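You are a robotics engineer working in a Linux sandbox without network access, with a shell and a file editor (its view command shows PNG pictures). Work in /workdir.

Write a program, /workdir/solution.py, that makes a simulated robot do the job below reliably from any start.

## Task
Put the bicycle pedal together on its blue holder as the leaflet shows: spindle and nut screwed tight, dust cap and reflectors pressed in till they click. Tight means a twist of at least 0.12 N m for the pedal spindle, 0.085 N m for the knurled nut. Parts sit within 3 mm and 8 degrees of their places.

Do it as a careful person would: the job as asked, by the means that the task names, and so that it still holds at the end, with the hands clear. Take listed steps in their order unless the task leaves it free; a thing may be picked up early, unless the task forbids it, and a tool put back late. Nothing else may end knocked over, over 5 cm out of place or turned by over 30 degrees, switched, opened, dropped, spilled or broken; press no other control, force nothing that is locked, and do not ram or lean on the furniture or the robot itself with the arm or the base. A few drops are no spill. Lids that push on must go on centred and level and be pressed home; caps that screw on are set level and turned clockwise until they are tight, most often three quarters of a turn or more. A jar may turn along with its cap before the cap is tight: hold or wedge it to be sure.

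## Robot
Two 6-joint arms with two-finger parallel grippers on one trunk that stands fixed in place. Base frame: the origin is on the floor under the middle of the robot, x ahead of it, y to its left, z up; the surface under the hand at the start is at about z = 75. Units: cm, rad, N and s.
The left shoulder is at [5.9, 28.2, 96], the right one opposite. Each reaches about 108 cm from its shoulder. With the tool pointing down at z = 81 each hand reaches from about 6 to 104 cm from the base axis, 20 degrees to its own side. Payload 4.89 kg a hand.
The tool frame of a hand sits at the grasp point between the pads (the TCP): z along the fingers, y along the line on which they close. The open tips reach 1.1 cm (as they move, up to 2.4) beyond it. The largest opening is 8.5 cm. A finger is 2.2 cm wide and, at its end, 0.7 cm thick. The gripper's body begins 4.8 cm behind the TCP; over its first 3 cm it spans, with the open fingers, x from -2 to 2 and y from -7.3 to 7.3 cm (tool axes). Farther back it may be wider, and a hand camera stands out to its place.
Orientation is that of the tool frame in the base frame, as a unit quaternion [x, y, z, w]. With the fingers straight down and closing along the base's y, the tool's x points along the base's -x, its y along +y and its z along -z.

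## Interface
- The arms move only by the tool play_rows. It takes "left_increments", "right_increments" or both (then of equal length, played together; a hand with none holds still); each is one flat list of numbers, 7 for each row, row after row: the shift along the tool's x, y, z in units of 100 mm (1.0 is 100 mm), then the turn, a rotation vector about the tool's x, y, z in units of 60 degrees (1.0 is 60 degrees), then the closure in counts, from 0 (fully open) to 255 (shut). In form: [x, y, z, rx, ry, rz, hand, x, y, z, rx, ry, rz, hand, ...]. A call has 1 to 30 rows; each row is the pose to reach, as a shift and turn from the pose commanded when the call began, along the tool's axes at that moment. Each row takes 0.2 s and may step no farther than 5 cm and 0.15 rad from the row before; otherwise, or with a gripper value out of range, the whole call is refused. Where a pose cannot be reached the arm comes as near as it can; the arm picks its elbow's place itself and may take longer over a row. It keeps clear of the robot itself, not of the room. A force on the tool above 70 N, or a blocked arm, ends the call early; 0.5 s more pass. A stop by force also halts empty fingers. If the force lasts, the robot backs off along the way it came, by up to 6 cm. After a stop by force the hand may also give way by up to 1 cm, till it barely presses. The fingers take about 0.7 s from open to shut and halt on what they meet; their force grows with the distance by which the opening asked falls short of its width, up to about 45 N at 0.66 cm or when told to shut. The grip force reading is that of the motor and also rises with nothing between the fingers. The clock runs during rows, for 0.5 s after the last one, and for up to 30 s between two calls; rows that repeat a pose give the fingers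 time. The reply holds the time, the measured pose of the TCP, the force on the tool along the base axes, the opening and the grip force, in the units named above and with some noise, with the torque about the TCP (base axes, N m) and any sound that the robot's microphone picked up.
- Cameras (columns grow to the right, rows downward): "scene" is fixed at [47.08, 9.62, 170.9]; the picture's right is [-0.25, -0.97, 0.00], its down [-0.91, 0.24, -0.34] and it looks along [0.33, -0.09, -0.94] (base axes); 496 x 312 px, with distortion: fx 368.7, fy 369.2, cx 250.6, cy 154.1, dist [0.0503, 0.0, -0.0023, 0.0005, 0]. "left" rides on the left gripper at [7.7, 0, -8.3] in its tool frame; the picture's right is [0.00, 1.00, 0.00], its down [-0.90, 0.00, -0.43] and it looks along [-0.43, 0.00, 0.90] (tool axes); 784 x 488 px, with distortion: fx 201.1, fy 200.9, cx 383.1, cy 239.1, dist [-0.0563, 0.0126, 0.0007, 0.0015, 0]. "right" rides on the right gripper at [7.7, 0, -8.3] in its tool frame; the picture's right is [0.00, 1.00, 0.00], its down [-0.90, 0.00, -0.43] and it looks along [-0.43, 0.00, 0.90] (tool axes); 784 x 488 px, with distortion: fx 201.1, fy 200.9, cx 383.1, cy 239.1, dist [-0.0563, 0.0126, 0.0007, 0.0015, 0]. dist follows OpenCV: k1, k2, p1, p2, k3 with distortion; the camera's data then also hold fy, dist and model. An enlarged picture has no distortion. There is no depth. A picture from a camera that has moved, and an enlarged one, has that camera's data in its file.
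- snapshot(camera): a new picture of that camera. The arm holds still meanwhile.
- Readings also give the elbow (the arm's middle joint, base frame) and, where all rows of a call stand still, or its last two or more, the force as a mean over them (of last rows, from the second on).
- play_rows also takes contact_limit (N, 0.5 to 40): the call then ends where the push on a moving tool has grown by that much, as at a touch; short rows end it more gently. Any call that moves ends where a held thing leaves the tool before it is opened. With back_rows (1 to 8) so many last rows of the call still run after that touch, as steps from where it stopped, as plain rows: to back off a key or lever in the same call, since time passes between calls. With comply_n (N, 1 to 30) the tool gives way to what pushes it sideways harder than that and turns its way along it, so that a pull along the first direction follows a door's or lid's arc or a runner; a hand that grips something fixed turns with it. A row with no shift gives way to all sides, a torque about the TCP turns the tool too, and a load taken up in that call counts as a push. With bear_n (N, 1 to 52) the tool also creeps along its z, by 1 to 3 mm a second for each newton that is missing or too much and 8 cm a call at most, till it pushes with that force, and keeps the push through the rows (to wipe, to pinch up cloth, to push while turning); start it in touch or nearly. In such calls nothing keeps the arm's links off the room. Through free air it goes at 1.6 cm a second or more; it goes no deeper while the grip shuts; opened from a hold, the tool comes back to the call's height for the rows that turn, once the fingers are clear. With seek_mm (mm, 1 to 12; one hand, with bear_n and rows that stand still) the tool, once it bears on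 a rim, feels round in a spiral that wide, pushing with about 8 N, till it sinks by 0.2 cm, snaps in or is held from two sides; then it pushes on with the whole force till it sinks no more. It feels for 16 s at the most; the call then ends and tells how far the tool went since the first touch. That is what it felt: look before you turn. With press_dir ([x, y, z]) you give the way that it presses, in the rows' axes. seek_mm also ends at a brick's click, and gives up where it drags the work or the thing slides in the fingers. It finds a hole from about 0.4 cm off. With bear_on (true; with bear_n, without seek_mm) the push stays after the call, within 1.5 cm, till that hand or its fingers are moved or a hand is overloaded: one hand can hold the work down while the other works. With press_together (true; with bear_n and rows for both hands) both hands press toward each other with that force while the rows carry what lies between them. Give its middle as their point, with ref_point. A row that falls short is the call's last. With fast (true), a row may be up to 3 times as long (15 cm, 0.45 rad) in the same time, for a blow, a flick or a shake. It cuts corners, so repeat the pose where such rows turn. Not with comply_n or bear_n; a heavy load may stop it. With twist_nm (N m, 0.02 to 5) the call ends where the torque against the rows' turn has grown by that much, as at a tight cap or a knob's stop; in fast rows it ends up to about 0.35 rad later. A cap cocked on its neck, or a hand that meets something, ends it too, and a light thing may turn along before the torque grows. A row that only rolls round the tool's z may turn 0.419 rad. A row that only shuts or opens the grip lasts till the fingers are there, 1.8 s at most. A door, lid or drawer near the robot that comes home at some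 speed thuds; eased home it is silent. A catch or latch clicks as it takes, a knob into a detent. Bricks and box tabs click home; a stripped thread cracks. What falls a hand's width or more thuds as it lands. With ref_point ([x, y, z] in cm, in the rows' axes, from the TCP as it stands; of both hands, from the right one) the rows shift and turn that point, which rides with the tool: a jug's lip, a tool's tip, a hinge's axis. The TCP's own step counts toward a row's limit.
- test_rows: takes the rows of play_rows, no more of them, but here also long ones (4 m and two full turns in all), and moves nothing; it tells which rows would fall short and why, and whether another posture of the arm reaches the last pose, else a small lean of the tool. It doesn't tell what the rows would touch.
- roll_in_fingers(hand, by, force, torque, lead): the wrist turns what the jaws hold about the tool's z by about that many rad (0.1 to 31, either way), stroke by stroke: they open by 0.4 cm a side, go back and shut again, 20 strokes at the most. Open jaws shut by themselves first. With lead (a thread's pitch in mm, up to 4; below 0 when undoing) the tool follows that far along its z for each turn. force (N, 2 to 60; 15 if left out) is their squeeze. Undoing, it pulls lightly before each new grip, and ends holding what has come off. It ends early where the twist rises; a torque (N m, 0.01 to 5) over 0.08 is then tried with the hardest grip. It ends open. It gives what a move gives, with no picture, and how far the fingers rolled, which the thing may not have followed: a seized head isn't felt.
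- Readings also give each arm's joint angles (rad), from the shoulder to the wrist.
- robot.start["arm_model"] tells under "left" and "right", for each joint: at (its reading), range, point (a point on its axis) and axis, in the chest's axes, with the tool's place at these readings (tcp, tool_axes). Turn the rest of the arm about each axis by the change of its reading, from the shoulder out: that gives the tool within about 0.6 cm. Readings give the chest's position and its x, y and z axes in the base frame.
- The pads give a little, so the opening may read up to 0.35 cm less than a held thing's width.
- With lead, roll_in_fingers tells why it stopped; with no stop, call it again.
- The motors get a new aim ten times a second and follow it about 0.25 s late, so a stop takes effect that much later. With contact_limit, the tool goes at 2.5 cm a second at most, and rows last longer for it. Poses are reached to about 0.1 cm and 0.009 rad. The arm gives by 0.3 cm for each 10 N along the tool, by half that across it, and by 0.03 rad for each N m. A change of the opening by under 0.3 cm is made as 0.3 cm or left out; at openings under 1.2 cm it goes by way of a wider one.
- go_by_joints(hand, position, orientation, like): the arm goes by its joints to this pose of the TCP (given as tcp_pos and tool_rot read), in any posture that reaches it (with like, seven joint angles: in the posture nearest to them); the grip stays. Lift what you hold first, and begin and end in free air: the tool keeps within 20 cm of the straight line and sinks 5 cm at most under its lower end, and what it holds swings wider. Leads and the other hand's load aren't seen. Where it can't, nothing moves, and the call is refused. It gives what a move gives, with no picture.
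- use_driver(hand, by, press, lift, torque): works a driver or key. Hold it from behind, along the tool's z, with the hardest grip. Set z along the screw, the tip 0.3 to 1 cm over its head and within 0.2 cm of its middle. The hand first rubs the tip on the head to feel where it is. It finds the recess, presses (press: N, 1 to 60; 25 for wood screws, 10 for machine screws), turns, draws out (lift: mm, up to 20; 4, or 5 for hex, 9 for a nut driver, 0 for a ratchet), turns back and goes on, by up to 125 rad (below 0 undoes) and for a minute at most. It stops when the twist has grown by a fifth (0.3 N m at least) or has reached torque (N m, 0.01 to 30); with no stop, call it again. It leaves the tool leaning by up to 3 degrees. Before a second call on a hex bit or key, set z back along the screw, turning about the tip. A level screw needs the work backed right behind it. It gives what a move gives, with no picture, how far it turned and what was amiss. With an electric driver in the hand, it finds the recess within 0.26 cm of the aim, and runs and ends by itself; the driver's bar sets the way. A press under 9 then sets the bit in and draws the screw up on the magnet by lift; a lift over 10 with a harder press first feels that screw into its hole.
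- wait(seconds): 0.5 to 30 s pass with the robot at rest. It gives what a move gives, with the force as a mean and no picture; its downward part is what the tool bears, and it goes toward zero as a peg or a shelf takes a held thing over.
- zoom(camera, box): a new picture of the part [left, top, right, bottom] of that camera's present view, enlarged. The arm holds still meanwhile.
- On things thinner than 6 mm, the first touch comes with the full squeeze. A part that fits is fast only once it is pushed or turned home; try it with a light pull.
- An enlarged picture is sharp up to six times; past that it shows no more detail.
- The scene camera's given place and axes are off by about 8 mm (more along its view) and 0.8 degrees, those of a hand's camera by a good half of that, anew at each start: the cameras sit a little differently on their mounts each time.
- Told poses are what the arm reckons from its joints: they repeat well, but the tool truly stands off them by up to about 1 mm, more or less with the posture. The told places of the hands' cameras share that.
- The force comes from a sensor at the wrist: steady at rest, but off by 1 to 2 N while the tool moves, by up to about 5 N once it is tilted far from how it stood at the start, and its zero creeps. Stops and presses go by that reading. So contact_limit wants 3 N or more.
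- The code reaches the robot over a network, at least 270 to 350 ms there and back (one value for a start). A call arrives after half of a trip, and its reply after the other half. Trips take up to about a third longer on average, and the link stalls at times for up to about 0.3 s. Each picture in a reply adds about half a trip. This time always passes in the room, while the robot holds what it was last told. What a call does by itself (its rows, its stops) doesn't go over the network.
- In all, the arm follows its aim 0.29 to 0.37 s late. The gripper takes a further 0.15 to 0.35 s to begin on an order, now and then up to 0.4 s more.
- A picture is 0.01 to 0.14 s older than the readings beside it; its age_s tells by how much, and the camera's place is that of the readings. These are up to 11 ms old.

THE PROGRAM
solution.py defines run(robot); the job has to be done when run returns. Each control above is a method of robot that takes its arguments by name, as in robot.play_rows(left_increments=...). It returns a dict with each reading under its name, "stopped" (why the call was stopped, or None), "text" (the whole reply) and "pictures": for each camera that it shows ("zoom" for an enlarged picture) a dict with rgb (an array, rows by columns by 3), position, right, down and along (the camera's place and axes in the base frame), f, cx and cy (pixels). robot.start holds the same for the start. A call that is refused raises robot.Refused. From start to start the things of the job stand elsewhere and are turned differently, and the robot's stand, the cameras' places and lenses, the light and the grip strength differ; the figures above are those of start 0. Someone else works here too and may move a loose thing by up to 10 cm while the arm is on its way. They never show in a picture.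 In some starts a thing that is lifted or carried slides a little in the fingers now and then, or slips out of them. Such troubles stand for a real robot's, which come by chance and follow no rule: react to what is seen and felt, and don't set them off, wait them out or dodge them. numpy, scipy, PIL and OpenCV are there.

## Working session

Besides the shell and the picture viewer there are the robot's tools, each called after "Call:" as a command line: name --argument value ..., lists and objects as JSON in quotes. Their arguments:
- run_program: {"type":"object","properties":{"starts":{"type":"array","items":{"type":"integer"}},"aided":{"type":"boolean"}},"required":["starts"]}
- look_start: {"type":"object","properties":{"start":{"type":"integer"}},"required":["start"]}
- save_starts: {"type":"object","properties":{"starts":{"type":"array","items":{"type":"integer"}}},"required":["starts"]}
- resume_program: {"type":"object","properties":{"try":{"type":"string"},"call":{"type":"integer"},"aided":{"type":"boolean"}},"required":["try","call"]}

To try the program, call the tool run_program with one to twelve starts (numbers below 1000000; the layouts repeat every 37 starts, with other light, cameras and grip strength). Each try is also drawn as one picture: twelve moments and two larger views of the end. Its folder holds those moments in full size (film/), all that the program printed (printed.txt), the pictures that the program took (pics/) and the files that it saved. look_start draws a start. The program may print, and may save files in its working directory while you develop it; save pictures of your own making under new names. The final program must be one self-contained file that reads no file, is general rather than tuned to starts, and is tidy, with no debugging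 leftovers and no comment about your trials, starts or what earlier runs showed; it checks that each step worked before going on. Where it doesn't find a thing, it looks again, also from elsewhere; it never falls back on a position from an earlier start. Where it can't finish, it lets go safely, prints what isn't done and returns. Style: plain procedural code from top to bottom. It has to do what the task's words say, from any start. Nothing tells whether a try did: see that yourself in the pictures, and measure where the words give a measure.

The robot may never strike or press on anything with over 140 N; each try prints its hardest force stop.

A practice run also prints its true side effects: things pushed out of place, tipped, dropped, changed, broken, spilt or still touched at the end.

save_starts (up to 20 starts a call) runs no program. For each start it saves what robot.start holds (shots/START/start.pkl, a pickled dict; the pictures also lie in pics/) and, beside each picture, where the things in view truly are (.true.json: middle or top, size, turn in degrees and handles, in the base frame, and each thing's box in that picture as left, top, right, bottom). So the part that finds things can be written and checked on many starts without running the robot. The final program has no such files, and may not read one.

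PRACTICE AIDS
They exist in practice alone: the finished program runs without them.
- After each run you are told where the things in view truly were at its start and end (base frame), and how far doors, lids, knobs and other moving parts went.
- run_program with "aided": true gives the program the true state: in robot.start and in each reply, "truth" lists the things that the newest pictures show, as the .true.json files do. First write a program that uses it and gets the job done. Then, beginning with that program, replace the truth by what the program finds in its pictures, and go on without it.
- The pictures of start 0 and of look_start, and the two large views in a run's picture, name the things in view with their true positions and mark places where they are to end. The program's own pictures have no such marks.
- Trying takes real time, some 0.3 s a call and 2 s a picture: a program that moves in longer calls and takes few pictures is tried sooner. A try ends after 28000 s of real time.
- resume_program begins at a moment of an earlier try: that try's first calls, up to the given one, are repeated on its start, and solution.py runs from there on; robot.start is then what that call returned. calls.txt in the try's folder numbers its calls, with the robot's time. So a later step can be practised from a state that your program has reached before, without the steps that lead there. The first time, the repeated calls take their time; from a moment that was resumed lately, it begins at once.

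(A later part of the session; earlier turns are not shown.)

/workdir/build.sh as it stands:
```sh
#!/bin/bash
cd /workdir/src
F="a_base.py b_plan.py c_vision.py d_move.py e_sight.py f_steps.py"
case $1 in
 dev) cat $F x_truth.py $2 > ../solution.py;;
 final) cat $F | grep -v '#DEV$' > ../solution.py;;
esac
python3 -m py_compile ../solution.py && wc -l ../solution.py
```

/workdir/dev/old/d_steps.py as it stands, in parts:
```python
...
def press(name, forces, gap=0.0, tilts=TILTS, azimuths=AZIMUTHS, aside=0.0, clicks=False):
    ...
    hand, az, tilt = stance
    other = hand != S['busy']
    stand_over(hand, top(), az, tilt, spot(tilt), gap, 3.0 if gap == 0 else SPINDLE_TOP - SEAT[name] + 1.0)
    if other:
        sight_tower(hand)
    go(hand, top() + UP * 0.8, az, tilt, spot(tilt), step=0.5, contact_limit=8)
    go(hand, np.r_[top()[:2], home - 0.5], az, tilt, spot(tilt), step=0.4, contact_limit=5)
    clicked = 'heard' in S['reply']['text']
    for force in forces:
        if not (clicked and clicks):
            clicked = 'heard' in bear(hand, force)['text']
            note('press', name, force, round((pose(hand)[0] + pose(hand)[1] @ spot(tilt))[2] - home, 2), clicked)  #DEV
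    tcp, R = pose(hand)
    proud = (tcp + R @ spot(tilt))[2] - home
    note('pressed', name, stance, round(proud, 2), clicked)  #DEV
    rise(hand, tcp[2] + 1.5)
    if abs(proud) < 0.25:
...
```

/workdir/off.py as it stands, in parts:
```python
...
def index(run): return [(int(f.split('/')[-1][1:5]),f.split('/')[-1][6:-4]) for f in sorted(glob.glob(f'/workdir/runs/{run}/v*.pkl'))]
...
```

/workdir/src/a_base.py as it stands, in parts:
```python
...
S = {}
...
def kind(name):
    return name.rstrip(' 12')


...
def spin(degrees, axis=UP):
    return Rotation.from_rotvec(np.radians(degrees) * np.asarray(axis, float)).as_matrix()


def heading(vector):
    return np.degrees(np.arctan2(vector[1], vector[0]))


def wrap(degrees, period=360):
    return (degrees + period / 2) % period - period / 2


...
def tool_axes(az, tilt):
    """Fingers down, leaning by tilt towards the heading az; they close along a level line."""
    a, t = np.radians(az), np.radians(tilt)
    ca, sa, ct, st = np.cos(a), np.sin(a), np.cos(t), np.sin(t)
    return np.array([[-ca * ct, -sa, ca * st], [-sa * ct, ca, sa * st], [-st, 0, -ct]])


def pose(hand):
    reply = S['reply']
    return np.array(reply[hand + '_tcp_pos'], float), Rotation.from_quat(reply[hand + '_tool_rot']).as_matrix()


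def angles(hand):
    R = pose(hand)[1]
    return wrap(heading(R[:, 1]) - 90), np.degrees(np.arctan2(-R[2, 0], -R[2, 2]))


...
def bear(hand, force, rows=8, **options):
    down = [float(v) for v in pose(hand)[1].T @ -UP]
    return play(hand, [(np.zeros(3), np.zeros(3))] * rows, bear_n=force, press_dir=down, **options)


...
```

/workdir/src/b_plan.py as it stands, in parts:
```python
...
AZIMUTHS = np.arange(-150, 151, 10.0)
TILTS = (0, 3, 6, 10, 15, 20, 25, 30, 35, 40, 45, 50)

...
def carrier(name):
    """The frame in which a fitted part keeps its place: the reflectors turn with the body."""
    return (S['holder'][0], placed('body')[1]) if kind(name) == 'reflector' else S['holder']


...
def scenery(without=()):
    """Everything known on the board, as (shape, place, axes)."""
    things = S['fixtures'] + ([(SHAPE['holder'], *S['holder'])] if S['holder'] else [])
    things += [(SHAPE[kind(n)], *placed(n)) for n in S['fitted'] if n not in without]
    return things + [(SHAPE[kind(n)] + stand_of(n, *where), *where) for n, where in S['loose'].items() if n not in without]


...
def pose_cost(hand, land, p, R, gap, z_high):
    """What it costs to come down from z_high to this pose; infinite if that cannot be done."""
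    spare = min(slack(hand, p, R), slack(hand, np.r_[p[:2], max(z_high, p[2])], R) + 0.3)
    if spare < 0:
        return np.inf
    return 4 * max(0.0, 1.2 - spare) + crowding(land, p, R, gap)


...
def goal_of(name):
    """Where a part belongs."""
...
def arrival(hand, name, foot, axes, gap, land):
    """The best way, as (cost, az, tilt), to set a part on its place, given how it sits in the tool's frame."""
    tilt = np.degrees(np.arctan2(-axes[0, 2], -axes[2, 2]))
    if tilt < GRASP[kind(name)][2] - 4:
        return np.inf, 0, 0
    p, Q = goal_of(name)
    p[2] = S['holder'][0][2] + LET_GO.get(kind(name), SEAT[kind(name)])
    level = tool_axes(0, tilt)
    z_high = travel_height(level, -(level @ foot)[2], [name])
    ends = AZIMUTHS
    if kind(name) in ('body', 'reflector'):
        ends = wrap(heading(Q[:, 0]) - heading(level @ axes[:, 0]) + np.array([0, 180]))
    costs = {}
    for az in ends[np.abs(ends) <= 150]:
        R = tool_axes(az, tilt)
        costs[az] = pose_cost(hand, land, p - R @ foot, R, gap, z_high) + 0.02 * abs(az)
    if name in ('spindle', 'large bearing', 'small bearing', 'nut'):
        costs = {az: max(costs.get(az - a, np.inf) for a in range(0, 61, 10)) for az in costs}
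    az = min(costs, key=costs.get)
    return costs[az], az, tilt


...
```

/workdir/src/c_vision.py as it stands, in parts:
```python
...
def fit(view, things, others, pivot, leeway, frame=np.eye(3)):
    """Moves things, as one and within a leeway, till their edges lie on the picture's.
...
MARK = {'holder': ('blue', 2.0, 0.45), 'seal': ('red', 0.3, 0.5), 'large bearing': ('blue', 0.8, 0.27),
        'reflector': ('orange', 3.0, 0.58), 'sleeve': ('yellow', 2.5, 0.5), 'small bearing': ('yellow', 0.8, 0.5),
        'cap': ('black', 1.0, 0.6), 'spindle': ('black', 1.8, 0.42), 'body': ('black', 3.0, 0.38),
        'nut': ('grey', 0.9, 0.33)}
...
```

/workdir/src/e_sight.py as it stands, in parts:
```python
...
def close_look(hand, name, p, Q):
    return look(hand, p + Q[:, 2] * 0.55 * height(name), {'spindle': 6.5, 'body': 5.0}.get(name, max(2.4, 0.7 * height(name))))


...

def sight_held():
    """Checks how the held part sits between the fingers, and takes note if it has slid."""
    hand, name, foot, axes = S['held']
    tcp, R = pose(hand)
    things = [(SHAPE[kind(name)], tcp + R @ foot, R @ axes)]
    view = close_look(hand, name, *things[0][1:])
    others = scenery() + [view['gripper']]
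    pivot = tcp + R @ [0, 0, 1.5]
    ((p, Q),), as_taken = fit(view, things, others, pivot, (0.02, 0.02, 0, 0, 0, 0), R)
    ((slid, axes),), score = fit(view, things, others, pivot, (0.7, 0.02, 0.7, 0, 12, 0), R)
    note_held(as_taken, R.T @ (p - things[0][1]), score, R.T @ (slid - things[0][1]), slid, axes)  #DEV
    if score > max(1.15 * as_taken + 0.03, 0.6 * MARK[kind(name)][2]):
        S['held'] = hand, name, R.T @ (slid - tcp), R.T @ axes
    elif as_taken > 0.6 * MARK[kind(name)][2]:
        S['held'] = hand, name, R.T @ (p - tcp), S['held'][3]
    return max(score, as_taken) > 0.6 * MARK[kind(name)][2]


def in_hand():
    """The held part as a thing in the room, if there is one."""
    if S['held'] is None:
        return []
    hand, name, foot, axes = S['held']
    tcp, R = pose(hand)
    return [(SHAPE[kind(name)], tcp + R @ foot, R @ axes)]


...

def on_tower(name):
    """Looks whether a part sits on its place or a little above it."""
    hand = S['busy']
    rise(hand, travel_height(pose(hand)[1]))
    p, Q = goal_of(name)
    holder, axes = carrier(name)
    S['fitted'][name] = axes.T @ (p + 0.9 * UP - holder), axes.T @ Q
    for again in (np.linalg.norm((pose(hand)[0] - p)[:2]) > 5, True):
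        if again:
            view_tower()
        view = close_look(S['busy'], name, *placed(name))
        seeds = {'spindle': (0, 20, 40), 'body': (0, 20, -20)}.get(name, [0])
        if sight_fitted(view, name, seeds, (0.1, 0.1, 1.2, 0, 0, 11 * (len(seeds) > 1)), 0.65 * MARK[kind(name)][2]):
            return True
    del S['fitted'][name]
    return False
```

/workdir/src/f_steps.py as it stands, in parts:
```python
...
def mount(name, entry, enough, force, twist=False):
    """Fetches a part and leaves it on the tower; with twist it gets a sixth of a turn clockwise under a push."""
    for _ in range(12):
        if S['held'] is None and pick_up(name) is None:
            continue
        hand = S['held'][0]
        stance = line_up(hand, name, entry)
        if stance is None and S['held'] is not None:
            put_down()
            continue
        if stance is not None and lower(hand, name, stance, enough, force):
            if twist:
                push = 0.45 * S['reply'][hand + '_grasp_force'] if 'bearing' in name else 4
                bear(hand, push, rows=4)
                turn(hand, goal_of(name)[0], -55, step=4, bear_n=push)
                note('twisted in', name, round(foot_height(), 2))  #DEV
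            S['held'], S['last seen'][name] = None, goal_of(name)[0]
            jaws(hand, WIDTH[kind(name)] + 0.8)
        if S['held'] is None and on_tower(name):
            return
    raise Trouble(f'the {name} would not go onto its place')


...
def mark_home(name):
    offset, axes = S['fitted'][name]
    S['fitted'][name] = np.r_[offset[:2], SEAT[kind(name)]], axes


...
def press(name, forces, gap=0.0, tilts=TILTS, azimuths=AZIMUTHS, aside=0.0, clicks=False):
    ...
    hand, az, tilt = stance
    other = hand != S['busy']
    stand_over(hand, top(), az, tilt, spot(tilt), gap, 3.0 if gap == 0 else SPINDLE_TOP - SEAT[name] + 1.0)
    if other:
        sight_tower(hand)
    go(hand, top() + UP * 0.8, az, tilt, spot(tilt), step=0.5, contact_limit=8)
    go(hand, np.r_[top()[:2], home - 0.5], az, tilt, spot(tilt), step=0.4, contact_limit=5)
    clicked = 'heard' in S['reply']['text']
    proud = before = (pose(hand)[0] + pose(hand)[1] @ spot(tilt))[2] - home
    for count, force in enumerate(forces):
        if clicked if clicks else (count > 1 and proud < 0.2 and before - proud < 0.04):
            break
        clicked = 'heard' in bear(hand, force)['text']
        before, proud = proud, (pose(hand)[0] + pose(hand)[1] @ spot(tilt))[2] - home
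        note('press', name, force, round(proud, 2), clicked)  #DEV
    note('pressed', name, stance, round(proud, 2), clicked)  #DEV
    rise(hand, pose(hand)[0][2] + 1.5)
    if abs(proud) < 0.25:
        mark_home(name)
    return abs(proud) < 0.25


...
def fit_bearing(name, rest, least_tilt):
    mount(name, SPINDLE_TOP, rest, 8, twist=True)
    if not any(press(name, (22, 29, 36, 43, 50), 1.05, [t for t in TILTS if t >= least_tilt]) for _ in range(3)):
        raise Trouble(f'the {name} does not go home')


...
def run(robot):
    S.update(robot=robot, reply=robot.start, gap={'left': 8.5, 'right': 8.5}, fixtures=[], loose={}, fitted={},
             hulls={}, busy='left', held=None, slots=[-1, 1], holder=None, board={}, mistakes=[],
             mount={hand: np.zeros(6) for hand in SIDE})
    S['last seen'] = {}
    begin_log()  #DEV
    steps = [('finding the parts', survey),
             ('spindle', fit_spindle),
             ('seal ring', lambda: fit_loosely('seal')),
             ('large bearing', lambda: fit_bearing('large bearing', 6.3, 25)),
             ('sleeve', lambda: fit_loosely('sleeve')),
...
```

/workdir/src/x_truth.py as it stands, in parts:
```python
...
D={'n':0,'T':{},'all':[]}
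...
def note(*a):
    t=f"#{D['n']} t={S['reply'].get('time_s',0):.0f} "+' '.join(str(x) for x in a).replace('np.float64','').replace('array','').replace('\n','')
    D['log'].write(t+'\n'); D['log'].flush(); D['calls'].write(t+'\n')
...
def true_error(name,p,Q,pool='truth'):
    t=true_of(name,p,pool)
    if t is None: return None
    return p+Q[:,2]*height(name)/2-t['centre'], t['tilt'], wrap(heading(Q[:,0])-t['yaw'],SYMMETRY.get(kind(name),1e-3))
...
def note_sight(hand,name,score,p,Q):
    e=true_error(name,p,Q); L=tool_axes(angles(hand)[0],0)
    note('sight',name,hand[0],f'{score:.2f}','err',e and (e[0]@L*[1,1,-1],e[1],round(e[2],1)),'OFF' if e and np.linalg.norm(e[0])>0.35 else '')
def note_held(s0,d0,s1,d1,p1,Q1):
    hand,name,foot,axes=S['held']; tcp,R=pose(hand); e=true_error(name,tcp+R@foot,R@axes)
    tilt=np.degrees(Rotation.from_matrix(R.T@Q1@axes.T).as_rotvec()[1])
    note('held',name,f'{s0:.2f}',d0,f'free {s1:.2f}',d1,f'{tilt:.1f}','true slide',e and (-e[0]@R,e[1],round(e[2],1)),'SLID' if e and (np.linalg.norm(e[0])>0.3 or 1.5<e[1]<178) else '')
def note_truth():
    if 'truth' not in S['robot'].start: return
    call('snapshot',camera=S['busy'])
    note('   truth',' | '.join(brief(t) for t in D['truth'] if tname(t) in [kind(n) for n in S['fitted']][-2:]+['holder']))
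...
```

```bash
cd /workdir; python3 - <<'E'
f='src/e_sight.py'; s=open(f).read()
old=s[s.index("def sight_held():"):s.index("def in_hand():")]
new='''def sight_held():
    """Checks how the held part sits between the fingers, and takes note if it has slid."""
    hand, name, foot, axes = S['held']
    tcp, R = pose(hand)
    things = in_hand()
    view = close_look(hand, name, *things[0][1:])
    ((p, Q),), score = fit(view, things, scenery() + [view['gripper']], tcp + R @ [0, 0, 1.5], (0.3, 0.02, 0, 0, 0, 0),
                           spin(angles(hand)[0]))
    note_held(score, R.T @ (p - things[0][1]))  #DEV
    if score > 0.2:
        S['held'] = hand, name, R.T @ (p - tcp), axes


'''
s=s.replace(old,new)
s=s.replace('''def on_tower(name):
    """Looks whether a part sits on its place or a little above it."""''','''def on_tower(name, Q):
    """Looks whether a part sits on its place or a little above it, turned about as these axes are."""''')
s=s.replace("""    p, Q = goal_of(name)
    holder, axes = carrier(name)
""","""    p = goal_of(name)[0]
    holder, axes = carrier(name)
""")
s=s.replace("0.65 * MARK[kind(name)][2]):","max(0.25, 0.65 * MARK[kind(name)][2])):")
open(f,'w').write(s)

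f='src/x_truth.py'; s=open(f).read()
old=s[s.index("def note_held("):s.index("def note_truth")]
new='''def note_held(s0,d0):
    hand,name,foot,axes=S['held']; tcp,R=pose(hand); e=true_error(name,tcp+R@foot,R@axes)
    d=e and -e[0]@R+D.get('sighterr',np.zeros(3))
    note('held',name,f'{s0:.2f}',d0,'true slide',e and (d,e[1],round(e[2],1)),'SLID' if e and (np.linalg.norm(d)>0.22 or 1.5<e[1]<178) else '')
'''
s=s.replace(old,new)
s=s.replace("""    note('sight',name,hand[0]""","""    if e: D['sighterr']=e[0]@pose(hand)[1]
    note('sight',name,hand[0]""").replace("np.linalg.norm(e[0])>0.35","np.linalg.norm(e[0])>0.45")
open(f,'w').write(s)

f='src/b_plan.py'; s=open(f).read()
s=s.replace("TILTS = (0, 3, 6, 10, 15, 20, 25, 30, 35, 40, 45, 50)","TILTS = (0, 3, 6, 10, 15, 20, 25, 30, 35, 40, 45, 50, 55, 60)")
s=s.replace("""    ends = AZIMUTHS
    if kind(name) in ('body', 'reflector'):
        ends = wrap(heading(Q[:, 0]) - heading(level @ axes[:, 0]) + np.array([0, 180]))
    costs = {}
    for az in ends[np.abs(ends) <= 150]:
        R = tool_axes(az, tilt)
        costs[az] = pose_cost(hand, land, p - R @ foot, R, gap, z_high) + 0.02 * abs(az)
""","""    ends = {} if kind(name) == 'reflector' else dict.fromkeys(AZIMUTHS, 15 * (name == 'body'))
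    if kind(name) in ('body', 'reflector'):
        ends.update(dict.fromkeys(wrap(heading(Q[:, 0]) - heading(level @ axes[:, 0]) + np.array([0, 180])), 0))
    costs = {0.5: np.inf}
    for az, extra in ends.items():
        R = tool_axes(az, tilt)
        costs[az] = pose_cost(hand, land, p - R @ foot, R, gap, z_high) + 0.02 * abs(az) + extra if abs(az) <= 150 else np.inf
""").replace("costs = {0.5: np.inf}","costs = {}")
open(f,'w').write(s)

f='src/f_steps.py'; s=open(f).read()
s=s.replace("""    if kind(name) in ('body', 'reflector'):
        az += wrap(heading(Q[:, 0]) - heading(tool_axes(az, tilt) @ axes[:, 0]), 180)
""","""    askew = wrap(heading(Q[:, 0]) - heading(tool_axes(az, tilt) @ axes[:, 0]), 180)
    if kind(name) in ('body', 'reflector') and abs(askew) < 8:
        az += askew
""")
s=s.replace("""        hand = S['held'][0]
        stance = line_up""","""        hand, axes = S['held'][0], goal_of(name)[1]
        stance = line_up""")
s=s.replace("""            S['held'], S['last seen'][name] = None, goal_of(name)[0]
""","""            if name == 'body':
                axes = spin(heading(in_hand()[0][2][:, 0]))
            S['held'], S['last seen'][name] = None, goal_of(name)[0]
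""")
s=s.replace("on_tower(name):","on_tower(name, axes):")
s=s.replace("""        if clicked if clicks else (count > 1 and proud < 0.2 and before - proud < 0.04):
            break
        clicked = 'heard' in bear(hand, force)['text']
        before, proud = proud, (pose""","""        if clicked and clicks:
            break
        clicked = 'heard' in bear(hand, force)['text']
        proud = (pose""").replace("proud = before = (pose","proud = (pose").replace("for count, force in enumerate(forces):","for force in forces:")
s=s.replace("""    if abs(proud) < 0.25:
        mark_home(name)
    return abs(proud) < 0.25
""","""    if abs(proud) < 0.3:
        mark_home(name)
    return abs(proud) < 0.3
""")
s=s.replace("(22, 29, 36, 43, 50)","(22, 32, 42, 50)")
s=s.replace("board={}, mistakes=[],","board={}, mistakes=[], tint={},")
open(f,'w').write(s)
E
./build.sh dev
```

```text
1560 ../solution.py
```

Call:
run_program --starts '[1,2,3,6,7,8,10,12,15,16,17,18]' --aided true

```text
start 1: the program ran to its end; ended at 1017 s after 489 calls; force stops 0; side effects: none; picture: runs/024_start1/film.png
truly, at the start (base frame, cm): seal ring middle [83.0, 31.0, 77.4], turned -90.0 degrees; large bearing middle [92.0, 38.0, 77.4], turned -90.0 degrees; spacer sleeve middle [84.3, 27.7, 78.7], turned 144.0 degrees; pedal body middle [92.6, -12.3, 79.2], turned 86.0 degrees; small bearing middle [83.0, -4.0, 77.4], turned -90.0 degrees; pedal spindle middle [92.0, 24.0, 82.0], turned -90.0 degrees; knurled nut middle [83.0, -12.0, 77.2], turned -90.0 degrees; dust cap middle [74.1, -4.9, 77.2], turned -22.0 degrees; pedal reflector middle [92.5, -21.0, 79.1], turned -90.0 degrees; pedal reflector middle [97.5, -21.0, 79.1], turned -90.0 degrees
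truly, at the end (base frame, cm): pedal body middle [89.0, 8.9, 84.6], turned 87.0 degrees; pedal spindle middle [88.9, 8.9, 83.9], turned -70.0 degrees; dust cap middle [89.0, 8.9, 88.6], turned -24.0 degrees; pedal reflector middle [89.2, 13.3, 84.8], turned -92.0 degrees; pedal reflector middle [88.8, 4.4, 84.8], turned -93.0 degrees
The pedal is assembled.

start 2: the program ran to its end; ended at 542 s after 276 calls; force stops 0; side effects: none; picture: runs/024_start2/film.png
truly, at the start (base frame, cm): seal ring middle [78.0, 26.0, 77.4], turned -90.0 degrees; large bearing middle [87.0, 33.0, 77.4], turned -90.0 degrees; spacer sleeve middle [96.1, 0.6, 78.7], turned 126.0 degrees; pedal body middle [99.9, -12.2, 79.2], turned 108.0 degrees; small bearing middle [78.0, -9.0, 77.4], turned -90.0 degrees; pedal spindle middle [87.0, 19.0, 82.0], turned -90.0 degrees; knurled nut middle [78.0, -17.0, 77.2], turned -90.0 degrees; dust cap middle [72.1, 4.4, 77.2], turned -85.0 degrees; pedal reflector middle [87.5, -26.0, 79.1], turned -90.0 degrees; pedal reflector middle [92.5, -26.0, 79.1], turned -90.0 degrees; pedal holder middle [84.0, 4.0, 78.0], turned -90.0 degrees
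truly, at the end (base frame, cm): pedal body middle [84.1, 4.0, 84.5], turned 78.0 degrees; small bearing middle [84.1, 4.0, 87.5], turned -96.0 degrees; pedal spindle middle [84.1, 4.0, 83.9], turned -65.0 degrees; knurled nut middle [84.1, 4.0, 89.2], turned -88.0 degrees; dust cap middle [72.1, 4.4, 77.2], turned -85.0 degrees; pedal reflector middle [87.5, -26.0, 79.1], turned -90.0 degrees; pedal reflector middle [92.5, -26.0, 79.1], turned -90.0 degrees
Stopped: the nut is not where it was set. Not done: nut, dust cap, body in line, first reflector, second reflector, last check of the body.

start 3: the program ran to its end; ended at 872 s after 466 calls; force stops 0; side effects: none; picture: runs/024_start3/film.png
truly, at the start (base frame, cm): seal ring middle [78.0, 26.0, 77.4], turned -90.0 degrees; large bearing middle [87.0, 33.0, 77.4], turned -90.0 degrees; spacer sleeve middle [94.1, 1.2, 78.7], turned 174.0 degrees; pedal body middle [99.2, 8.5, 79.2], turned 67.0 degrees; small bearing middle [78.0, -9.0, 77.4], turned -90.0 degrees; pedal spindle middle [87.0, 19.0, 82.0], turned -90.0 degrees; knurled nut middle [78.0, -17.0, 77.2], turned -90.0 degrees; dust cap middle [73.5, -29.4, 77.2], turned -33.0 degrees; pedal reflector middle [87.5, -26.0, 79.1], turned -90.0 degrees; pedal reflector middle [92.5, -26.0, 79.1], turned -90.0 degrees; pedal holder middle [84.0, 4.0, 78.0], turned -90.0 degrees; pedal project board middle [84.0, 4.0, 76.7], turned -90.0 degrees
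truly, at the end (base frame, cm): pedal body middle [84.0, 3.8, 84.6], turned 89.0 degrees; pedal spindle middle [84.0, 3.9, 83.9], turned -54.0 degrees; dust cap middle [84.0, 3.8, 88.6], turned -20.0 degrees; pedal reflector middle [83.9, -0.6, 84.8], turned -92.0 degrees; pedal reflector middle [84.1, 8.3, 84.8], turned -91.0 degrees
The pedal is assembled.

start 6: the program ran to its end; ended at 782 s after 420 calls; force stops 0; side effects: none; picture: runs/024_start6/film.png
truly, at the start (base frame, cm): seal ring middle [78.0, 16.0, 77.4], turned -90.0 degrees; large bearing middle [87.0, 23.0, 77.4], turned -90.0 degrees; spacer sleeve middle [87.9, -15.7, 78.7], turned -30.0 degrees; pedal body middle [94.4, 6.5, 79.2], turned 10.0 degrees; small bearing middle [78.0, -19.0, 77.4], turned -90.0 degrees; pedal spindle middle [87.0, 9.0, 82.0], turned -90.0 degrees; knurled nut middle [78.0, -27.0, 77.2], turned -90.0 degrees; dust cap middle [69.2, -20.9, 77.2], turned 14.0 degrees; pedal reflector middle [87.5, -36.0, 79.1], turned -90.0 degrees; pedal reflector middle [92.5, -36.0, 79.1], turned -90.0 degrees; pedal holder middle [84.0, -6.0, 78.0], turned -90.0 degrees; pedal project board middle [84.0, -6.0, 76.7], turned -90.0 degrees
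truly, at the end (base frame, cm): spacer sleeve middle [84.1, -6.0, 84.7], turned -31.0 degrees; pedal body middle [84.1, -5.9, 84.5], turned -90.0 degrees; small bearing middle [84.1, -6.0, 87.6], turned -115.0 degrees; pedal spindle middle [84.1, -6.0, 83.9], turned -91.0 degrees; dust cap middle [84.1, -5.9, 88.6], turned 14.0 degrees; pedal reflector middle [84.1, -1.5, 84.8], turned -90.0 degrees; pedal reflector middle [84.1, -10.4, 84.8], turned -90.0 degrees
The pedal is assembled.

start 7: the program ran to its end; ended at 529 s after 283 calls; force stops 0; side effects: none; picture: runs/024_start7/film.png
truly, at the start (base frame, cm): seal ring middle [78.0, 31.0, 77.4], turned -90.0 degrees; large bearing middle [87.0, 38.0, 77.4], turned -90.0 degrees; spacer sleeve middle [92.2, 12.4, 78.7], turned 166.0 degrees; pedal body middle [96.1, -10.9, 79.2], turned 46.0 degrees; small bearing middle [78.0, -4.0, 77.4], turned -90.0 degrees; pedal spindle middle [87.0, 24.0, 82.0], turned -90.0 degrees; knurled nut middle [78.0, -12.0, 77.2], turned -90.0 degrees; dust cap middle [72.8, -13.4, 77.2], turned 50.0 degrees; pedal reflector middle [87.5, -21.0, 79.1], turned -90.0 degrees; pedal reflector middle [92.5, -21.0, 79.1], turned -90.0 degrees; pedal holder middle [84.0, 9.0, 78.0], turned -90.0 degrees; pedal project board middle [84.0, 9.0, 76.7], turned -90.0 degrees
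truly, at the end (base frame, cm): seal ring middle [82.8, 8.7, 80.9], turned -86.0 degrees; large bearing middle [87.0, 38.0, 77.4], turned -90.0 degrees; spacer sleeve middle [92.2, 12.4, 78.7], turned 166.0 degrees; pedal body middle [96.1, -10.9, 79.2], turned 46.0 degrees; small bearing middle [78.0, -4.0, 77.4], turned -90.0 degrees; pedal spindle middle [83.9, 8.9, 83.9], turned -53.0 degrees; knurled nut middle [78.0, -12.0, 77.2], turned -90.0 degrees; dust cap middle [72.8, -13.4, 77.2], turned 50.0 degrees; pedal reflector middle [87.5, -21.0, 79.1], turned -90.0 degrees; pedal reflector middle [92.5, -21.0, 79.1], turned -90.0 degrees
Stopped: the seal cannot be found. Not done: seal ring, large bearing, sleeve, body, small bearing, nut, dust cap, body in line, first reflector, second reflector, last check of the body.

start 8: the program ran to its end; ended at 860 s after 443 calls; force stops 0; side effects: none; picture: runs/024_start8/film.png
truly, at the start (base frame, cm): seal ring middle [78.0, 26.0, 77.4], turned -90.0 degrees; large bearing middle [87.0, 33.0, 77.4], turned -90.0 degrees; spacer sleeve middle [89.1, 22.7, 78.7], turned 171.0 degrees; pedal body middle [92.0, -0.4, 79.2], turned -86.0 degrees; small bearing middle [78.0, -9.0, 77.4], turned -90.0 degrees; pedal spindle middle [87.0, 19.0, 82.0], turned -90.0 degrees; knurled nut middle [78.0, -17.0, 77.2], turned -90.0 degrees; dust cap middle [68.2, -24.8, 77.2], turned -41.0 degrees; pedal reflector middle [87.5, -26.0, 79.1], turned -90.0 degrees; pedal reflector middle [92.5, -26.0, 79.1], turned -90.0 degrees
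truly, at the end (base frame, cm): pedal body middle [84.0, 3.9, 84.6], turned -91.0 degrees; pedal spindle middle [84.0, 4.0, 83.9], turned -58.0 degrees; dust cap middle [84.0, 3.9, 88.6], turned -31.0 degrees; pedal reflector middle [83.9, -0.5, 84.8], turned -90.0 degrees; pedal reflector middle [87.2, -2.7, 77.8], turned -90.0 degrees
Stopped: fallen. Not done: second reflector, last check of the body.

start 10: the program ran to its end; ended at 803 s after 428 calls; force stops 0; side effects: none; picture: runs/024_start10/film.png
truly, at the start (base frame, cm): seal ring middle [78.0, 26.0, 77.4], turned -90.0 degrees; large bearing middle [87.0, 33.0, 77.4], turned -90.0 degrees; spacer sleeve middle [99.3, 21.0, 78.7], turned -180.0 degrees; pedal body middle [95.1, 11.2, 79.2], turned -151.0 degrees; small bearing middle [78.0, -9.0, 77.4], turned -90.0 degrees; pedal spindle middle [87.0, 19.0, 82.0], turned -90.0 degrees; knurled nut middle [78.0, -17.0, 77.2], turned -90.0 degrees; dust cap middle [68.3, 3.8, 77.2], turned -88.0 degrees; pedal reflector middle [87.5, -26.0, 79.1], turned -90.0 degrees; pedal reflector middle [92.5, -26.0, 79.1], turned -90.0 degrees; pedal holder middle [84.0, 4.0, 78.0], turned -90.0 degrees; pedal project board middle [84.0, 4.0, 76.7], turned -90.0 degrees
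truly, at the end (base frame, cm): pedal body middle [84.2, 3.9, 84.5], turned -91.0 degrees; pedal spindle middle [84.2, 3.9, 83.9], turned -62.0 degrees; dust cap middle [84.2, 3.9, 88.6], turned -80.0 degrees; pedal reflector middle [84.3, 8.3, 84.8], turned -91.0 degrees; pedal reflector middle [84.1, -0.6, 84.8], turned -92.0 degrees
truly, parts that move: garage door second panel turns from -150 (shut) to 150 (open) degrees: -0 at the start, -0 to -0 on the way, -0 at the end
The pedal is assembled.

start 12: the program ran to its end; ended at 838 s after 430 calls; force stops 0; side effects: none; picture: runs/024_start12/film.png
truly, at the start (base frame, cm): seal ring middle [78.0, 26.0, 77.4], turned -90.0 degrees; large bearing middle [87.0, 33.0, 77.4], turned -90.0 degrees; spacer sleeve middle [99.1, 5.2, 78.7], turned -53.0 degrees; pedal body middle [84.8, -4.8, 79.2], turned 180.0 degrees; small bearing middle [78.0, -9.0, 77.4], turned -90.0 degrees; pedal spindle middle [87.0, 19.0, 82.0], turned -90.0 degrees; knurled nut middle [78.0, -17.0, 77.2], turned -90.0 degrees; dust cap middle [76.5, -30.2, 77.2], turned 175.0 degrees; pedal reflector middle [87.5, -26.0, 79.1], turned -90.0 degrees; pedal reflector middle [92.5, -26.0, 79.1], turned -90.0 degrees; pedal holder middle [84.0, 4.0, 78.0], turned -90.0 degrees; pedal project board middle [84.0, 4.0, 76.7], turned -90.0 degrees
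truly, at the end (base frame, cm): pedal body middle [83.9, 4.0, 84.5], turned 87.0 degrees; pedal spindle middle [83.9, 4.0, 83.9], turned -60.0 degrees; dust cap middle [83.9, 4.0, 88.6], turned -176.0 degrees; pedal reflector middle [84.2, 8.5, 84.8], turned -92.0 degrees; pedal reflector middle [83.7, -0.4, 84.8], turned -93.0 degrees
The pedal is assembled.

start 15: the program ran to its end; ended at 1186 s after 686 calls; force stops 0; side effects: pd reflector2 is still touched; picture: runs/024_start15/film.png
truly, at the start (base frame, cm): seal ring middle [78.0, 31.0, 77.4], turned -90.0 degrees; large bearing middle [87.0, 38.0, 77.4], turned -90.0 degrees; spacer sleeve middle [88.8, 30.8, 78.7], turned 160.0 degrees; pedal body middle [85.3, -3.7, 79.2], turned -83.0 degrees; small bearing middle [78.0, -4.0, 77.4], turned -90.0 degrees; pedal spindle middle [87.0, 24.0, 82.0], turned -90.0 degrees; knurled nut middle [78.0, -12.0, 77.2], turned -90.0 degrees; dust cap middle [74.1, -2.9, 77.2], turned -14.0 degrees; pedal reflector middle [87.5, -21.0, 79.1], turned -90.0 degrees; pedal reflector middle [92.5, -21.0, 79.1], turned -90.0 degrees; pedal holder middle [84.0, 9.0, 78.0], turned -90.0 degrees
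truly, at the end (base frame, cm): pedal body middle [84.1, 8.9, 84.5], turned -81.0 degrees; pedal spindle middle [84.1, 8.9, 83.9], turned -66.0 degrees; dust cap middle [84.1, 8.9, 88.6], turned -3.0 degrees; pedal reflector middle [84.8, 4.5, 84.8], turned -82.0 degrees; pedal reflector middle [44.5, -47.8, 97.3], turned -90.0 degrees
Stopped: the reflector 2 would not go onto its place. Not done: second reflector, last check of the body.

start 16: the program ran to its end; ended at 631 s after 313 calls; force stops 0; side effects: none; picture: runs/024_start16/film.png
truly, at the start (base frame, cm): seal ring middle [83.0, 31.0, 77.4], turned -90.0 degrees; large bearing middle [92.0, 38.0, 77.4], turned -90.0 degrees; spacer sleeve middle [96.1, 24.7, 78.7], turned 93.0 degrees; pedal body middle [98.5, -10.9, 79.2], turned 178.0 degrees; small bearing middle [83.0, -4.0, 77.4], turned -90.0 degrees; pedal spindle middle [92.0, 24.0, 82.0], turned -90.0 degrees; knurled nut middle [83.0, -12.0, 77.2], turned -90.0 degrees; dust cap middle [76.9, -7.4, 77.2], turned -123.0 degrees; pedal reflector middle [92.5, -21.0, 79.1], turned -90.0 degrees; pedal reflector middle [97.5, -21.0, 79.1], turned -90.0 degrees
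truly, at the end (base frame, cm): pedal body middle [89.0, 9.0, 84.5], turned -92.0 degrees; small bearing middle [89.0, 9.0, 87.5], turned -125.0 degrees; pedal spindle middle [89.0, 9.1, 83.9], turned -66.0 degrees; knurled nut middle [89.0, 9.1, 89.0], turned -1.0 degrees; dust cap middle [76.9, -7.4, 77.2], turned -123.0 degrees; pedal reflector middle [92.5, -21.0, 79.1], turned -90.0 degrees; pedal reflector middle [97.5, -21.0, 79.1], turned -90.0 degrees
Stopped: the nut is not where it was set. Not done: nut, dust cap, body in line, first reflector, second reflector, last check of the body.

start 17: the program ran to its end; ended at 772 s after 390 calls; force stops 0; side effects: none; picture: runs/024_start17/film.png
truly, at the start (base frame, cm): seal ring middle [78.0, 26.0, 77.4], turned -90.0 degrees; large bearing middle [87.0, 33.0, 77.4], turned -90.0 degrees; spacer sleeve middle [96.1, 15.2, 78.7], turned 170.0 degrees; pedal body middle [94.1, -6.0, 79.2], turned -179.0 degrees; small bearing middle [78.0, -9.0, 77.4], turned -90.0 degrees; pedal spindle middle [87.0, 19.0, 82.0], turned -90.0 degrees; knurled nut middle [78.0, -17.0, 77.2], turned -90.0 degrees; dust cap middle [75.8, -29.8, 77.2], turned -36.0 degrees; pedal reflector middle [87.5, -26.0, 79.1], turned -90.0 degrees; pedal reflector middle [92.5, -26.0, 79.1], turned -90.0 degrees
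truly, at the end (base frame, cm): pedal body middle [83.9, 4.0, 84.5], turned -90.0 degrees; pedal spindle middle [83.9, 4.0, 83.9], turned -64.0 degrees; dust cap middle [83.9, 4.0, 88.6], turned -26.0 degrees; pedal reflector middle [84.2, -3.0, 77.6], turned -90.0 degrees; pedal reflector middle [92.5, -26.0, 79.1], turned -90.0 degrees
Stopped: fallen. Not done: first reflector, second reflector, last check of the body.

start 18: the program ran to its end; ended at 796 s after 424 calls; force stops 0; side effects: none; picture: runs/024_start18/film.png
truly, at the start (base frame, cm): seal ring middle [78.0, 21.0, 77.4], turned -90.0 degrees; large bearing middle [87.0, 28.0, 77.4], turned -90.0 degrees; spacer sleeve middle [92.6, 13.0, 78.7], turned 12.0 degrees; pedal body middle [86.6, -18.0, 79.2], turned -56.0 degrees; small bearing middle [78.0, -14.0, 77.4], turned -90.0 degrees; pedal spindle middle [87.0, 14.0, 82.0], turned -90.0 degrees; knurled nut middle [78.0, -22.0, 77.2], turned -90.0 degrees; dust cap middle [74.7, -39.3, 77.2], turned -98.0 degrees; pedal reflector middle [87.5, -31.0, 79.1], turned -90.0 degrees; pedal reflector middle [92.5, -31.0, 79.1], turned -90.0 degrees
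truly, at the end (base frame, cm): pedal body middle [84.0, -1.0, 84.5], turned 89.0 degrees; pedal spindle middle [84.1, -1.0, 83.9], turned -70.0 degrees; dust cap middle [84.0, -1.0, 88.6], turned -98.0 degrees; pedal reflector middle [84.0, -5.4, 84.8], turned -89.0 degrees; pedal reflector middle [84.1, 3.5, 84.8], turned -91.0 degrees
The pedal is assembled.
```

```bash
cd /workdir; for s in 1 2 3 6 7 8 10 12 15 16 17 18; do echo "== $s"; grep -E "SLID|LOST|OFF|WRONG|PUT" runs/024_start$s/log.txt | sed 's/[()]//g' | cut -c1-150 | head -6; done
```

```text
== 1
#51 t=118 held spindle 0.44 [-0.03  0.08  0.  ] true slide [-0.  ,  0.12, -0.19], 0, 29.3 SLID
#455 t=957 sight reflector 2 r 0.53 err [-0.75, -0.01, -0.41], 0, 0.6 OFF
#459 t=963 sight reflector 2 r 0.55 err [-0.84,  0.03, -0.41], 0, -2.0 OFF
#462 t=967 sight reflector 2 r 0.56 err [-0.24,  0.03, -0.41], 0, 0.4 OFF
== 2
== 3
== 6
== 7
#170 t=341 held seal 0.48 [-0.26  0.06  0.12] true slide [ 0.03,  0.03, -0.08], 8, -0.0 SLID
#195 t=376 held seal 0.38 [-0.28 -0.03  0.13] true slide [ 0.28, -0.04, -0.27], 17, -0.0 SLID
#221 t=416 held seal 0.08 [ 0.38  0.03 -0.18] true slide [ 0.58, -0.01, -0.56], 79, 0.0 SLID
== 8
#429 t=834 LOST reflector 2
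#436 t=841 hunt reflector 2 19 0.46 [ 3.33 -8.71  0.27] up 0.0 err [ 0.  ,  0.43, -1.3 ], 55, -90 | other 0.00 [ 8.31 -8.72  0.27] WRONG
#439 t=851 hunt reflector 2 19 0.11 [ 2.17 -3.9   0.35] up 1.0 err [  1.95,   0.55, -14.23], 0, -26 | other 0.00 [ 3.04 -7.76  0.25] WRONG
#441 t=853 hunt reflector 2 19 0.66 [ 3.12 -8.49  0.25] up 0.0 err [ 0.97,  0.41, -1.32], 55, -90 | other 0.21 [ 1.02 -6.41 -0.05] WRONG
== 10
== 12
#379 t=750 held reflector 1 0.72 [-0.01 -0.03  0.  ] true slide [0.16, 0.01, 0.49], 1, -0.5 SLID
== 15
#187 t=378 LOST sleeve
#411 t=779 sight reflector 2 r 0.55 err [-0.38, -0.03, -0.42], 0, 1.1 OFF
#415 t=784 sight reflector 2 r 0.51 err [-1.18,  0.04, -0.42], 0, 6.4 OFF
#419 t=790 sight reflector 2 r 0.64 err [-0.39, -0.01, -0.42], 0, -0.2 OFF
#422 t=794 sight reflector 2 r 0.52 err [-0.28,  0.01, -0.42], 0, 2.3 OFF
#608 t=1068 held reflector 2 0.70 [ 0.06  0.06 -0.03] true slide [ 0.2 ,  0.11, -0.08], 0, -0.2 SLID
== 16
== 17
#381 t=760 LOST reflector 1
#388 t=766 hunt reflector 1 19 0.63 [ 0.21 -9.28  0.29] up 0.0 err [ 0.65, -0.01, -1.18], 59, -90 | other 0.28 [-0.97 -5.36 -0.01] WRONG
== 18
```

```bash
cd /workdir; for s in 2 16; do echo "== $s"; sed -n '/===== nut/,$p' runs/024_start$s/moves.txt | sed 's/[()]//g' | cut -c1-210 | tail -32; done
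```

```text
== 2
#252 t=497.2 r n=4 {'contact_limit': 6} p=[ 77.77 -16.95  79.42] az=-0.1 tilt=5.8 F=[-0.3, 0.3, 1.0] M=[-0.04, -0.02, 0.03] w=2.96 g=0.2 
#253 t=497 sight nut r 0.70 err [-0.03,  0.01,  0.04], 0, 0.0 
#254 t=499.4 r n=1  p=[ 77.78 -16.96  79.44] az=-0.2 tilt=5.8 F=[-0.3, 0.2, 1.2] M=[-0.04, -0.04, 0.02] w=1.73 g=40.3 
#255 t=501.5 r n=5  p=[ 77.77 -16.96  93.12] az=-0.2 tilt=5.8 F=[-1.1, 0.4, -0.2] M=[-0.07, -0.14, 0.0] w=1.73 g=39.2 
#256 t=504.3 r n=9  p=[84.    3.87 93.1 ] az=60.0 tilt=5.6 F=[-0.6, 0.3, 0.1] M=[-0.02, -0.08, 0.02] w=1.73 g=40.2 
#257 t=504 held nut 0.51 [ 0.01  0.02 -0.  ] true slide [-0.04,  0.04, -0.04], 0, 0.0 
#258 t=504 tower right 0.7 [84.09  4.01 76.24] -0.1 holder:[84.1, 4.0, 78.0] z76.2 y-90 t0
#258 t=504 fitted body 0.46 [ 0.02 -0.03  5.3 ] 78.2 body:[84.1, 4.0, 84.5] z81.5 y78 t0
#259 t=506.9 r n=1  p=[83.98  3.75 92.16] az=60.0 tilt=6.0 F=[-0.5, 0.4, 0.2] M=[-0.05, -0.07, 0.03] w=1.73 g=39.9 
#260 t=508.6 r n=3 {'contact_limit': 5} p=[84.01  3.8  91.45] az=60.0 tilt=6.0 F=[-0.1, 0.5, 2.1] M=[-0.07, -0.01, 0.04] w=1.73 g=39.4 ["stopped in row 3 right hand: the force on the tool changed by as much as 
#260 t=509 set nut 0, 0 foot 12.58 enough 12.8 [0.38 0.34 2.1 ]
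#261 t=510.4 r n=4 {'bear_n': 4} p=[84.    3.8  91.45] az=60.0 tilt=6.2 F=[-0.2, 0.4, 5.0] M=[-0.04, 0.01, 0.04] w=1.73 g=40.1 
#262 t=514.2 r n=14 {'bear_n': 4} p=[83.88  3.99 91.43] az=5.1 tilt=6.1 F=[0.1, 1.5, 3.4] M=[-0.13, -0.02, 0.05] w=1.73 g=40.3 
#262 t=514 twisted in nut 12.56
#263 t=515.8 r n=1  p=[83.91  3.99 91.33] az=5.0 tilt=6.1 F=[-0.8, 0.2, 0.0] M=[-0.04, -0.09, 0.02] w=2.53 g=0.0 
#264 t=517.0 r n=1  p=[83.9   3.99 92.67] az=5.0 tilt=6.2 F=[-1.2, 0.5, 0.4] M=[-0.07, -0.14, 0.0] w=2.53 g=0.1 
#265 t=517 fitted nut 0.54 [-0.13  0.02 12.78] 89.2 nut:[84.1, 4.0, 89.2] z88.8 y-84 t0
#265 t=517 strokes nut 'left', 0, 90.0, -150.0
#266 t=519.0 r n=1  p=[83.91  3.97 93.53] az=5.0 tilt=6.1 F=[-0.9, 0.6, 0.5] M=[-0.08, -0.1, -0.01] w=2.53 g=0.0 
#267 t=523.4 r n=17  p=[ 45.1  -48.01 100.02] az=0.1 tilt=10.1 F=[-0.8, 0.9, 0.2] M=[-0.11, -0.08, 0.0] w=2.53 g=0.1 
#268 t=527.4 l n=15  p=[84.05  4.01 96.06] az=90.0 tilt=0.2 F=[-0.1, 0.4, 0.3] M=[-0.05, -0.02, 0.01] w=2.64 g=0.1 
#269 t=528.6 l n=1  p=[84.16  4.02 96.14] az=90.0 tilt=0.1 F=[0.2, 0.8, 0.6] M=[-0.12, 0.02, 0.01] w=2.64 g=0.0 
#270 t=529 tower left 0.81 [84.25  4.06 76.47] -0.3 holder:[84.1, 4.0, 78.0] z76.2 y-90 t0
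#270 t=529 fitted body 0.49 [-0.02 -0.01  5.3 ] 78.1 body:[84.1, 4.0, 84.5] z81.5 y78 t0
#271 t=532.3 l n=9 {'contact_limit': 8} p=[84.19  4.06 91.9 ] az=90.0 tilt=-0.4 F=[0.0, 0.8, 0.9] M=[-0.13, 0.0, 0.01] w=2.64 g=0.0 
#272 t=534.6 l n=1  p=[84.17  4.07 92.11] az=90.0 tilt=-0.4 F=[-0.2, 0.3, 1.5] M=[-0.06, -0.02, 0.02] w=0.0 g=30.1 ['stopped in row 1 left hand: the held thing left the tool; the commanded pose is now the measu
#272 t=535    text ['stopped in row 1 left hand: the held thing left the tool; the commanded pose is now the measured one']
#273 t=536.2 l n=1  p=[84.17  4.07 92.11] az=90.0 tilt=-0.4 F=[-0.1, 0.1, 0.7] M=[-0.03, -0.03, 0.01] w=2.6 g=0.0 
#273 t=536 STOPPED the nut is not where it was set
#274 t=536    truth small bearing:[84.1, 4.0, 87.5] z87.1 y-96 t0 | nut:[84.1, 4.0, 89.2] z88.8 y-88 t0 | holder:[84.1, 4.0, 78.0] z76.2 y-90 t0
#275 t=537.9 l n=1  p=[84.18  4.07 93.66] az=90.0 tilt=-0.4 F=[-0.3, 0.2, 0.4] M=[-0.03, -0.05, 0.0] w=2.6 g=0.2 
#276 t=542.0 l n=15  p=[44.99 47.99 99.97] az=-0.0 tilt=10.1 F=[-0.1, -0.3, -0.3] M=[0.03, -0.01, 0.01] w=2.6 g=0.0 
== 16
#287 t=556 fitted body 0.46 [ 0.01 -0.09  5.3 ] 87.2 body:[89.0, 9.0, 84.5] z81.5 y-92 t0
#288 t=560.2 l n=9 {'contact_limit': 8} p=[88.92  8.97 91.7 ] az=59.9 tilt=3.1 F=[-0.1, -1.1, 0.7] M=[0.14, -0.01, 0.02] w=2.49 g=0.1 
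#289 t=561.7 l n=1  p=[88.97  8.94 91.72] az=59.9 tilt=3.1 F=[2.1, -2.1, 0.5] M=[0.08, -0.07, 0.02] w=1.71 g=35.5 
#290 t=566.6 l n=20 {'twist_nm': 0.08} p=[89.06  9.15 91.66] az=-99.9 tilt=3.4 F=[4.6, -3.1, 0.7] M=[-0.01, -0.21, 0.04] w=1.71 g=35.4 
#290 t=567 stroke nut 0.44 None
#291 t=568.6 l n=1  p=[89.06  9.14 91.66] az=-99.9 tilt=3.4 F=[-0.1, -0.5, 0.6] M=[0.06, -0.03, 0.01] w=2.61 g=0.0 
#292 t=573.6 l n=20  p=[88.78  9.11 91.7 ] az=60.4 tilt=3.6 F=[0.3, -0.4, 0.6] M=[0.03, 0.03, 0.0] w=2.61 g=0.1 
#293 t=574.8 l n=1  p=[88.9   9.01 91.68] az=59.6 tilt=3.1 F=[0.1, -0.4, 0.3] M=[0.04, 0.0, 0.02] w=2.61 g=0.1 
#294 t=576.5 l n=1  p=[88.99  8.99 91.6 ] az=59.7 tilt=3.1 F=[2.8, -1.8, 0.8] M=[0.06, -0.04, 0.01] w=1.71 g=35.9 
#295 t=581.5 l n=20 {'twist_nm': 0.08} p=[89.02  9.08 91.55] az=-100.4 tilt=3.5 F=[4.2, -3.1, 0.0] M=[0.04, -0.17, 0.02] w=1.71 g=35.8 
#295 t=582 stroke nut 0.89 None
#296 t=583.4 l n=1  p=[89.02  9.07 91.55] az=-100.6 tilt=3.5 F=[0.1, -0.6, 0.2] M=[0.07, 0.0, 0.0] w=2.61 g=0.0 
#297 t=588.6 l n=21  p=[88.92  9.16 91.62] az=60.6 tilt=3.5 F=[0.1, -0.5, 0.7] M=[0.05, -0.01, 0.01] w=2.61 g=0.0 
#298 t=589.8 l n=1  p=[88.89  9.03 91.61] az=59.7 tilt=3.1 F=[0.0, -0.5, 0.8] M=[0.06, 0.0, 0.01] w=2.61 g=0.0 
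#299 t=591.3 l n=1  p=[88.94  8.98 91.59] az=59.7 tilt=3.2 F=[2.4, -2.1, 1.1] M=[0.06, -0.06, -0.01] w=1.65 g=35.6 
#300 t=598.2 l n=20 {'twist_nm': 0.08} p=[89.03  9.12 91.55] az=-100.4 tilt=3.3 F=[2.6, -2.9, 0.4] M=[0.0, -0.14, 0.02] w=1.65 g=35.6 
#300 t=598 stroke nut 1.34 None
#301 t=599.8 l n=1  p=[88.96  9.25 91.54] az=-100.4 tilt=3.2 F=[-0.1, -1.0, 0.6] M=[0.14, -0.03, -0.01] w=2.55 g=0.2 
#302 t=605.0 l n=21  p=[88.97  8.89 91.49] az=60.4 tilt=3.0 F=[-0.1, -0.9, 0.4] M=[0.1, -0.01, 0.0] w=2.55 g=0.1 
#303 t=606.1 l n=1  p=[88.9   8.95 91.58] az=59.7 tilt=3.1 F=[0.4, -0.8, 0.5] M=[0.1, 0.06, 0.01] w=2.55 g=0.0 
#304 t=607.7 l n=1  p=[88.94  8.93 91.57] az=59.8 tilt=3.1 F=[2.3, -2.3, 1.2] M=[0.13, 0.0, 0.0] w=1.71 g=36.0 
#305 t=613.4 l n=20 {'twist_nm': 0.08} p=[89.01  9.17 91.51] az=-100.5 tilt=3.4 F=[0.6, -3.7, 0.6] M=[0.01, -0.01, 0.02] w=1.71 g=36.3 
#305 t=613 stroke nut 1.78 None
#306 t=615.0 l n=1  p=[89.02  9.29 91.51] az=-100.2 tilt=3.2 F=[0.1, -0.6, 0.7] M=[0.1, -0.01, -0.01] w=2.61 g=0.2 
#307 t=620.1 l n=21  p=[88.86  8.89 91.46] az=59.9 tilt=3.0 F=[0.1, -0.8, 0.4] M=[0.1, 0.01, 0.02] w=2.55 g=0.1 
#308 t=621.2 l n=1  p=[88.91  8.96 91.54] az=59.7 tilt=3.0 F=[0.2, -0.8, 0.5] M=[0.1, 0.03, 0.01] w=2.61 g=0.0 
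#309 t=623.0 l n=1  p=[88.88  8.99 92.17] az=60.3 tilt=3.1 F=[-1.0, -0.2, 5.3] M=[0.0, -0.09, -0.03] w=0.0 g=24.0 
#310 t=625.0 l n=1  p=[88.89  8.97 91.8 ] az=60.2 tilt=3.0 F=[0.1, -0.6, 0.8] M=[0.06, -0.02, 0.01] w=2.61 g=0.0 
#310 t=625 STOPPED the nut is not where it was set
#311 t=625    truth small bearing:[89.0, 9.0, 87.5] z87.1 y-125 t0 | nut:[89.0, 9.1, 89.0] z88.6 y-1 t0 | holder:[89.0, 9.1, 78.0] z76.2 y-90 t0
#312 t=626.6 l n=1  p=[88.91  8.95 93.09] az=60.2 tilt=3.0 F=[0.1, -1.0, 0.7] M=[0.11, -0.01, 0.0] w=2.61 g=0.0 
#313 t=630.8 l n=15  p=[ 45.05  48.12 100.08] az=-0.2 tilt=10.1 F=[0.2, -1.0, 0.1] M=[0.11, 0.01, 0.03] w=2.61 g=0.1 
```

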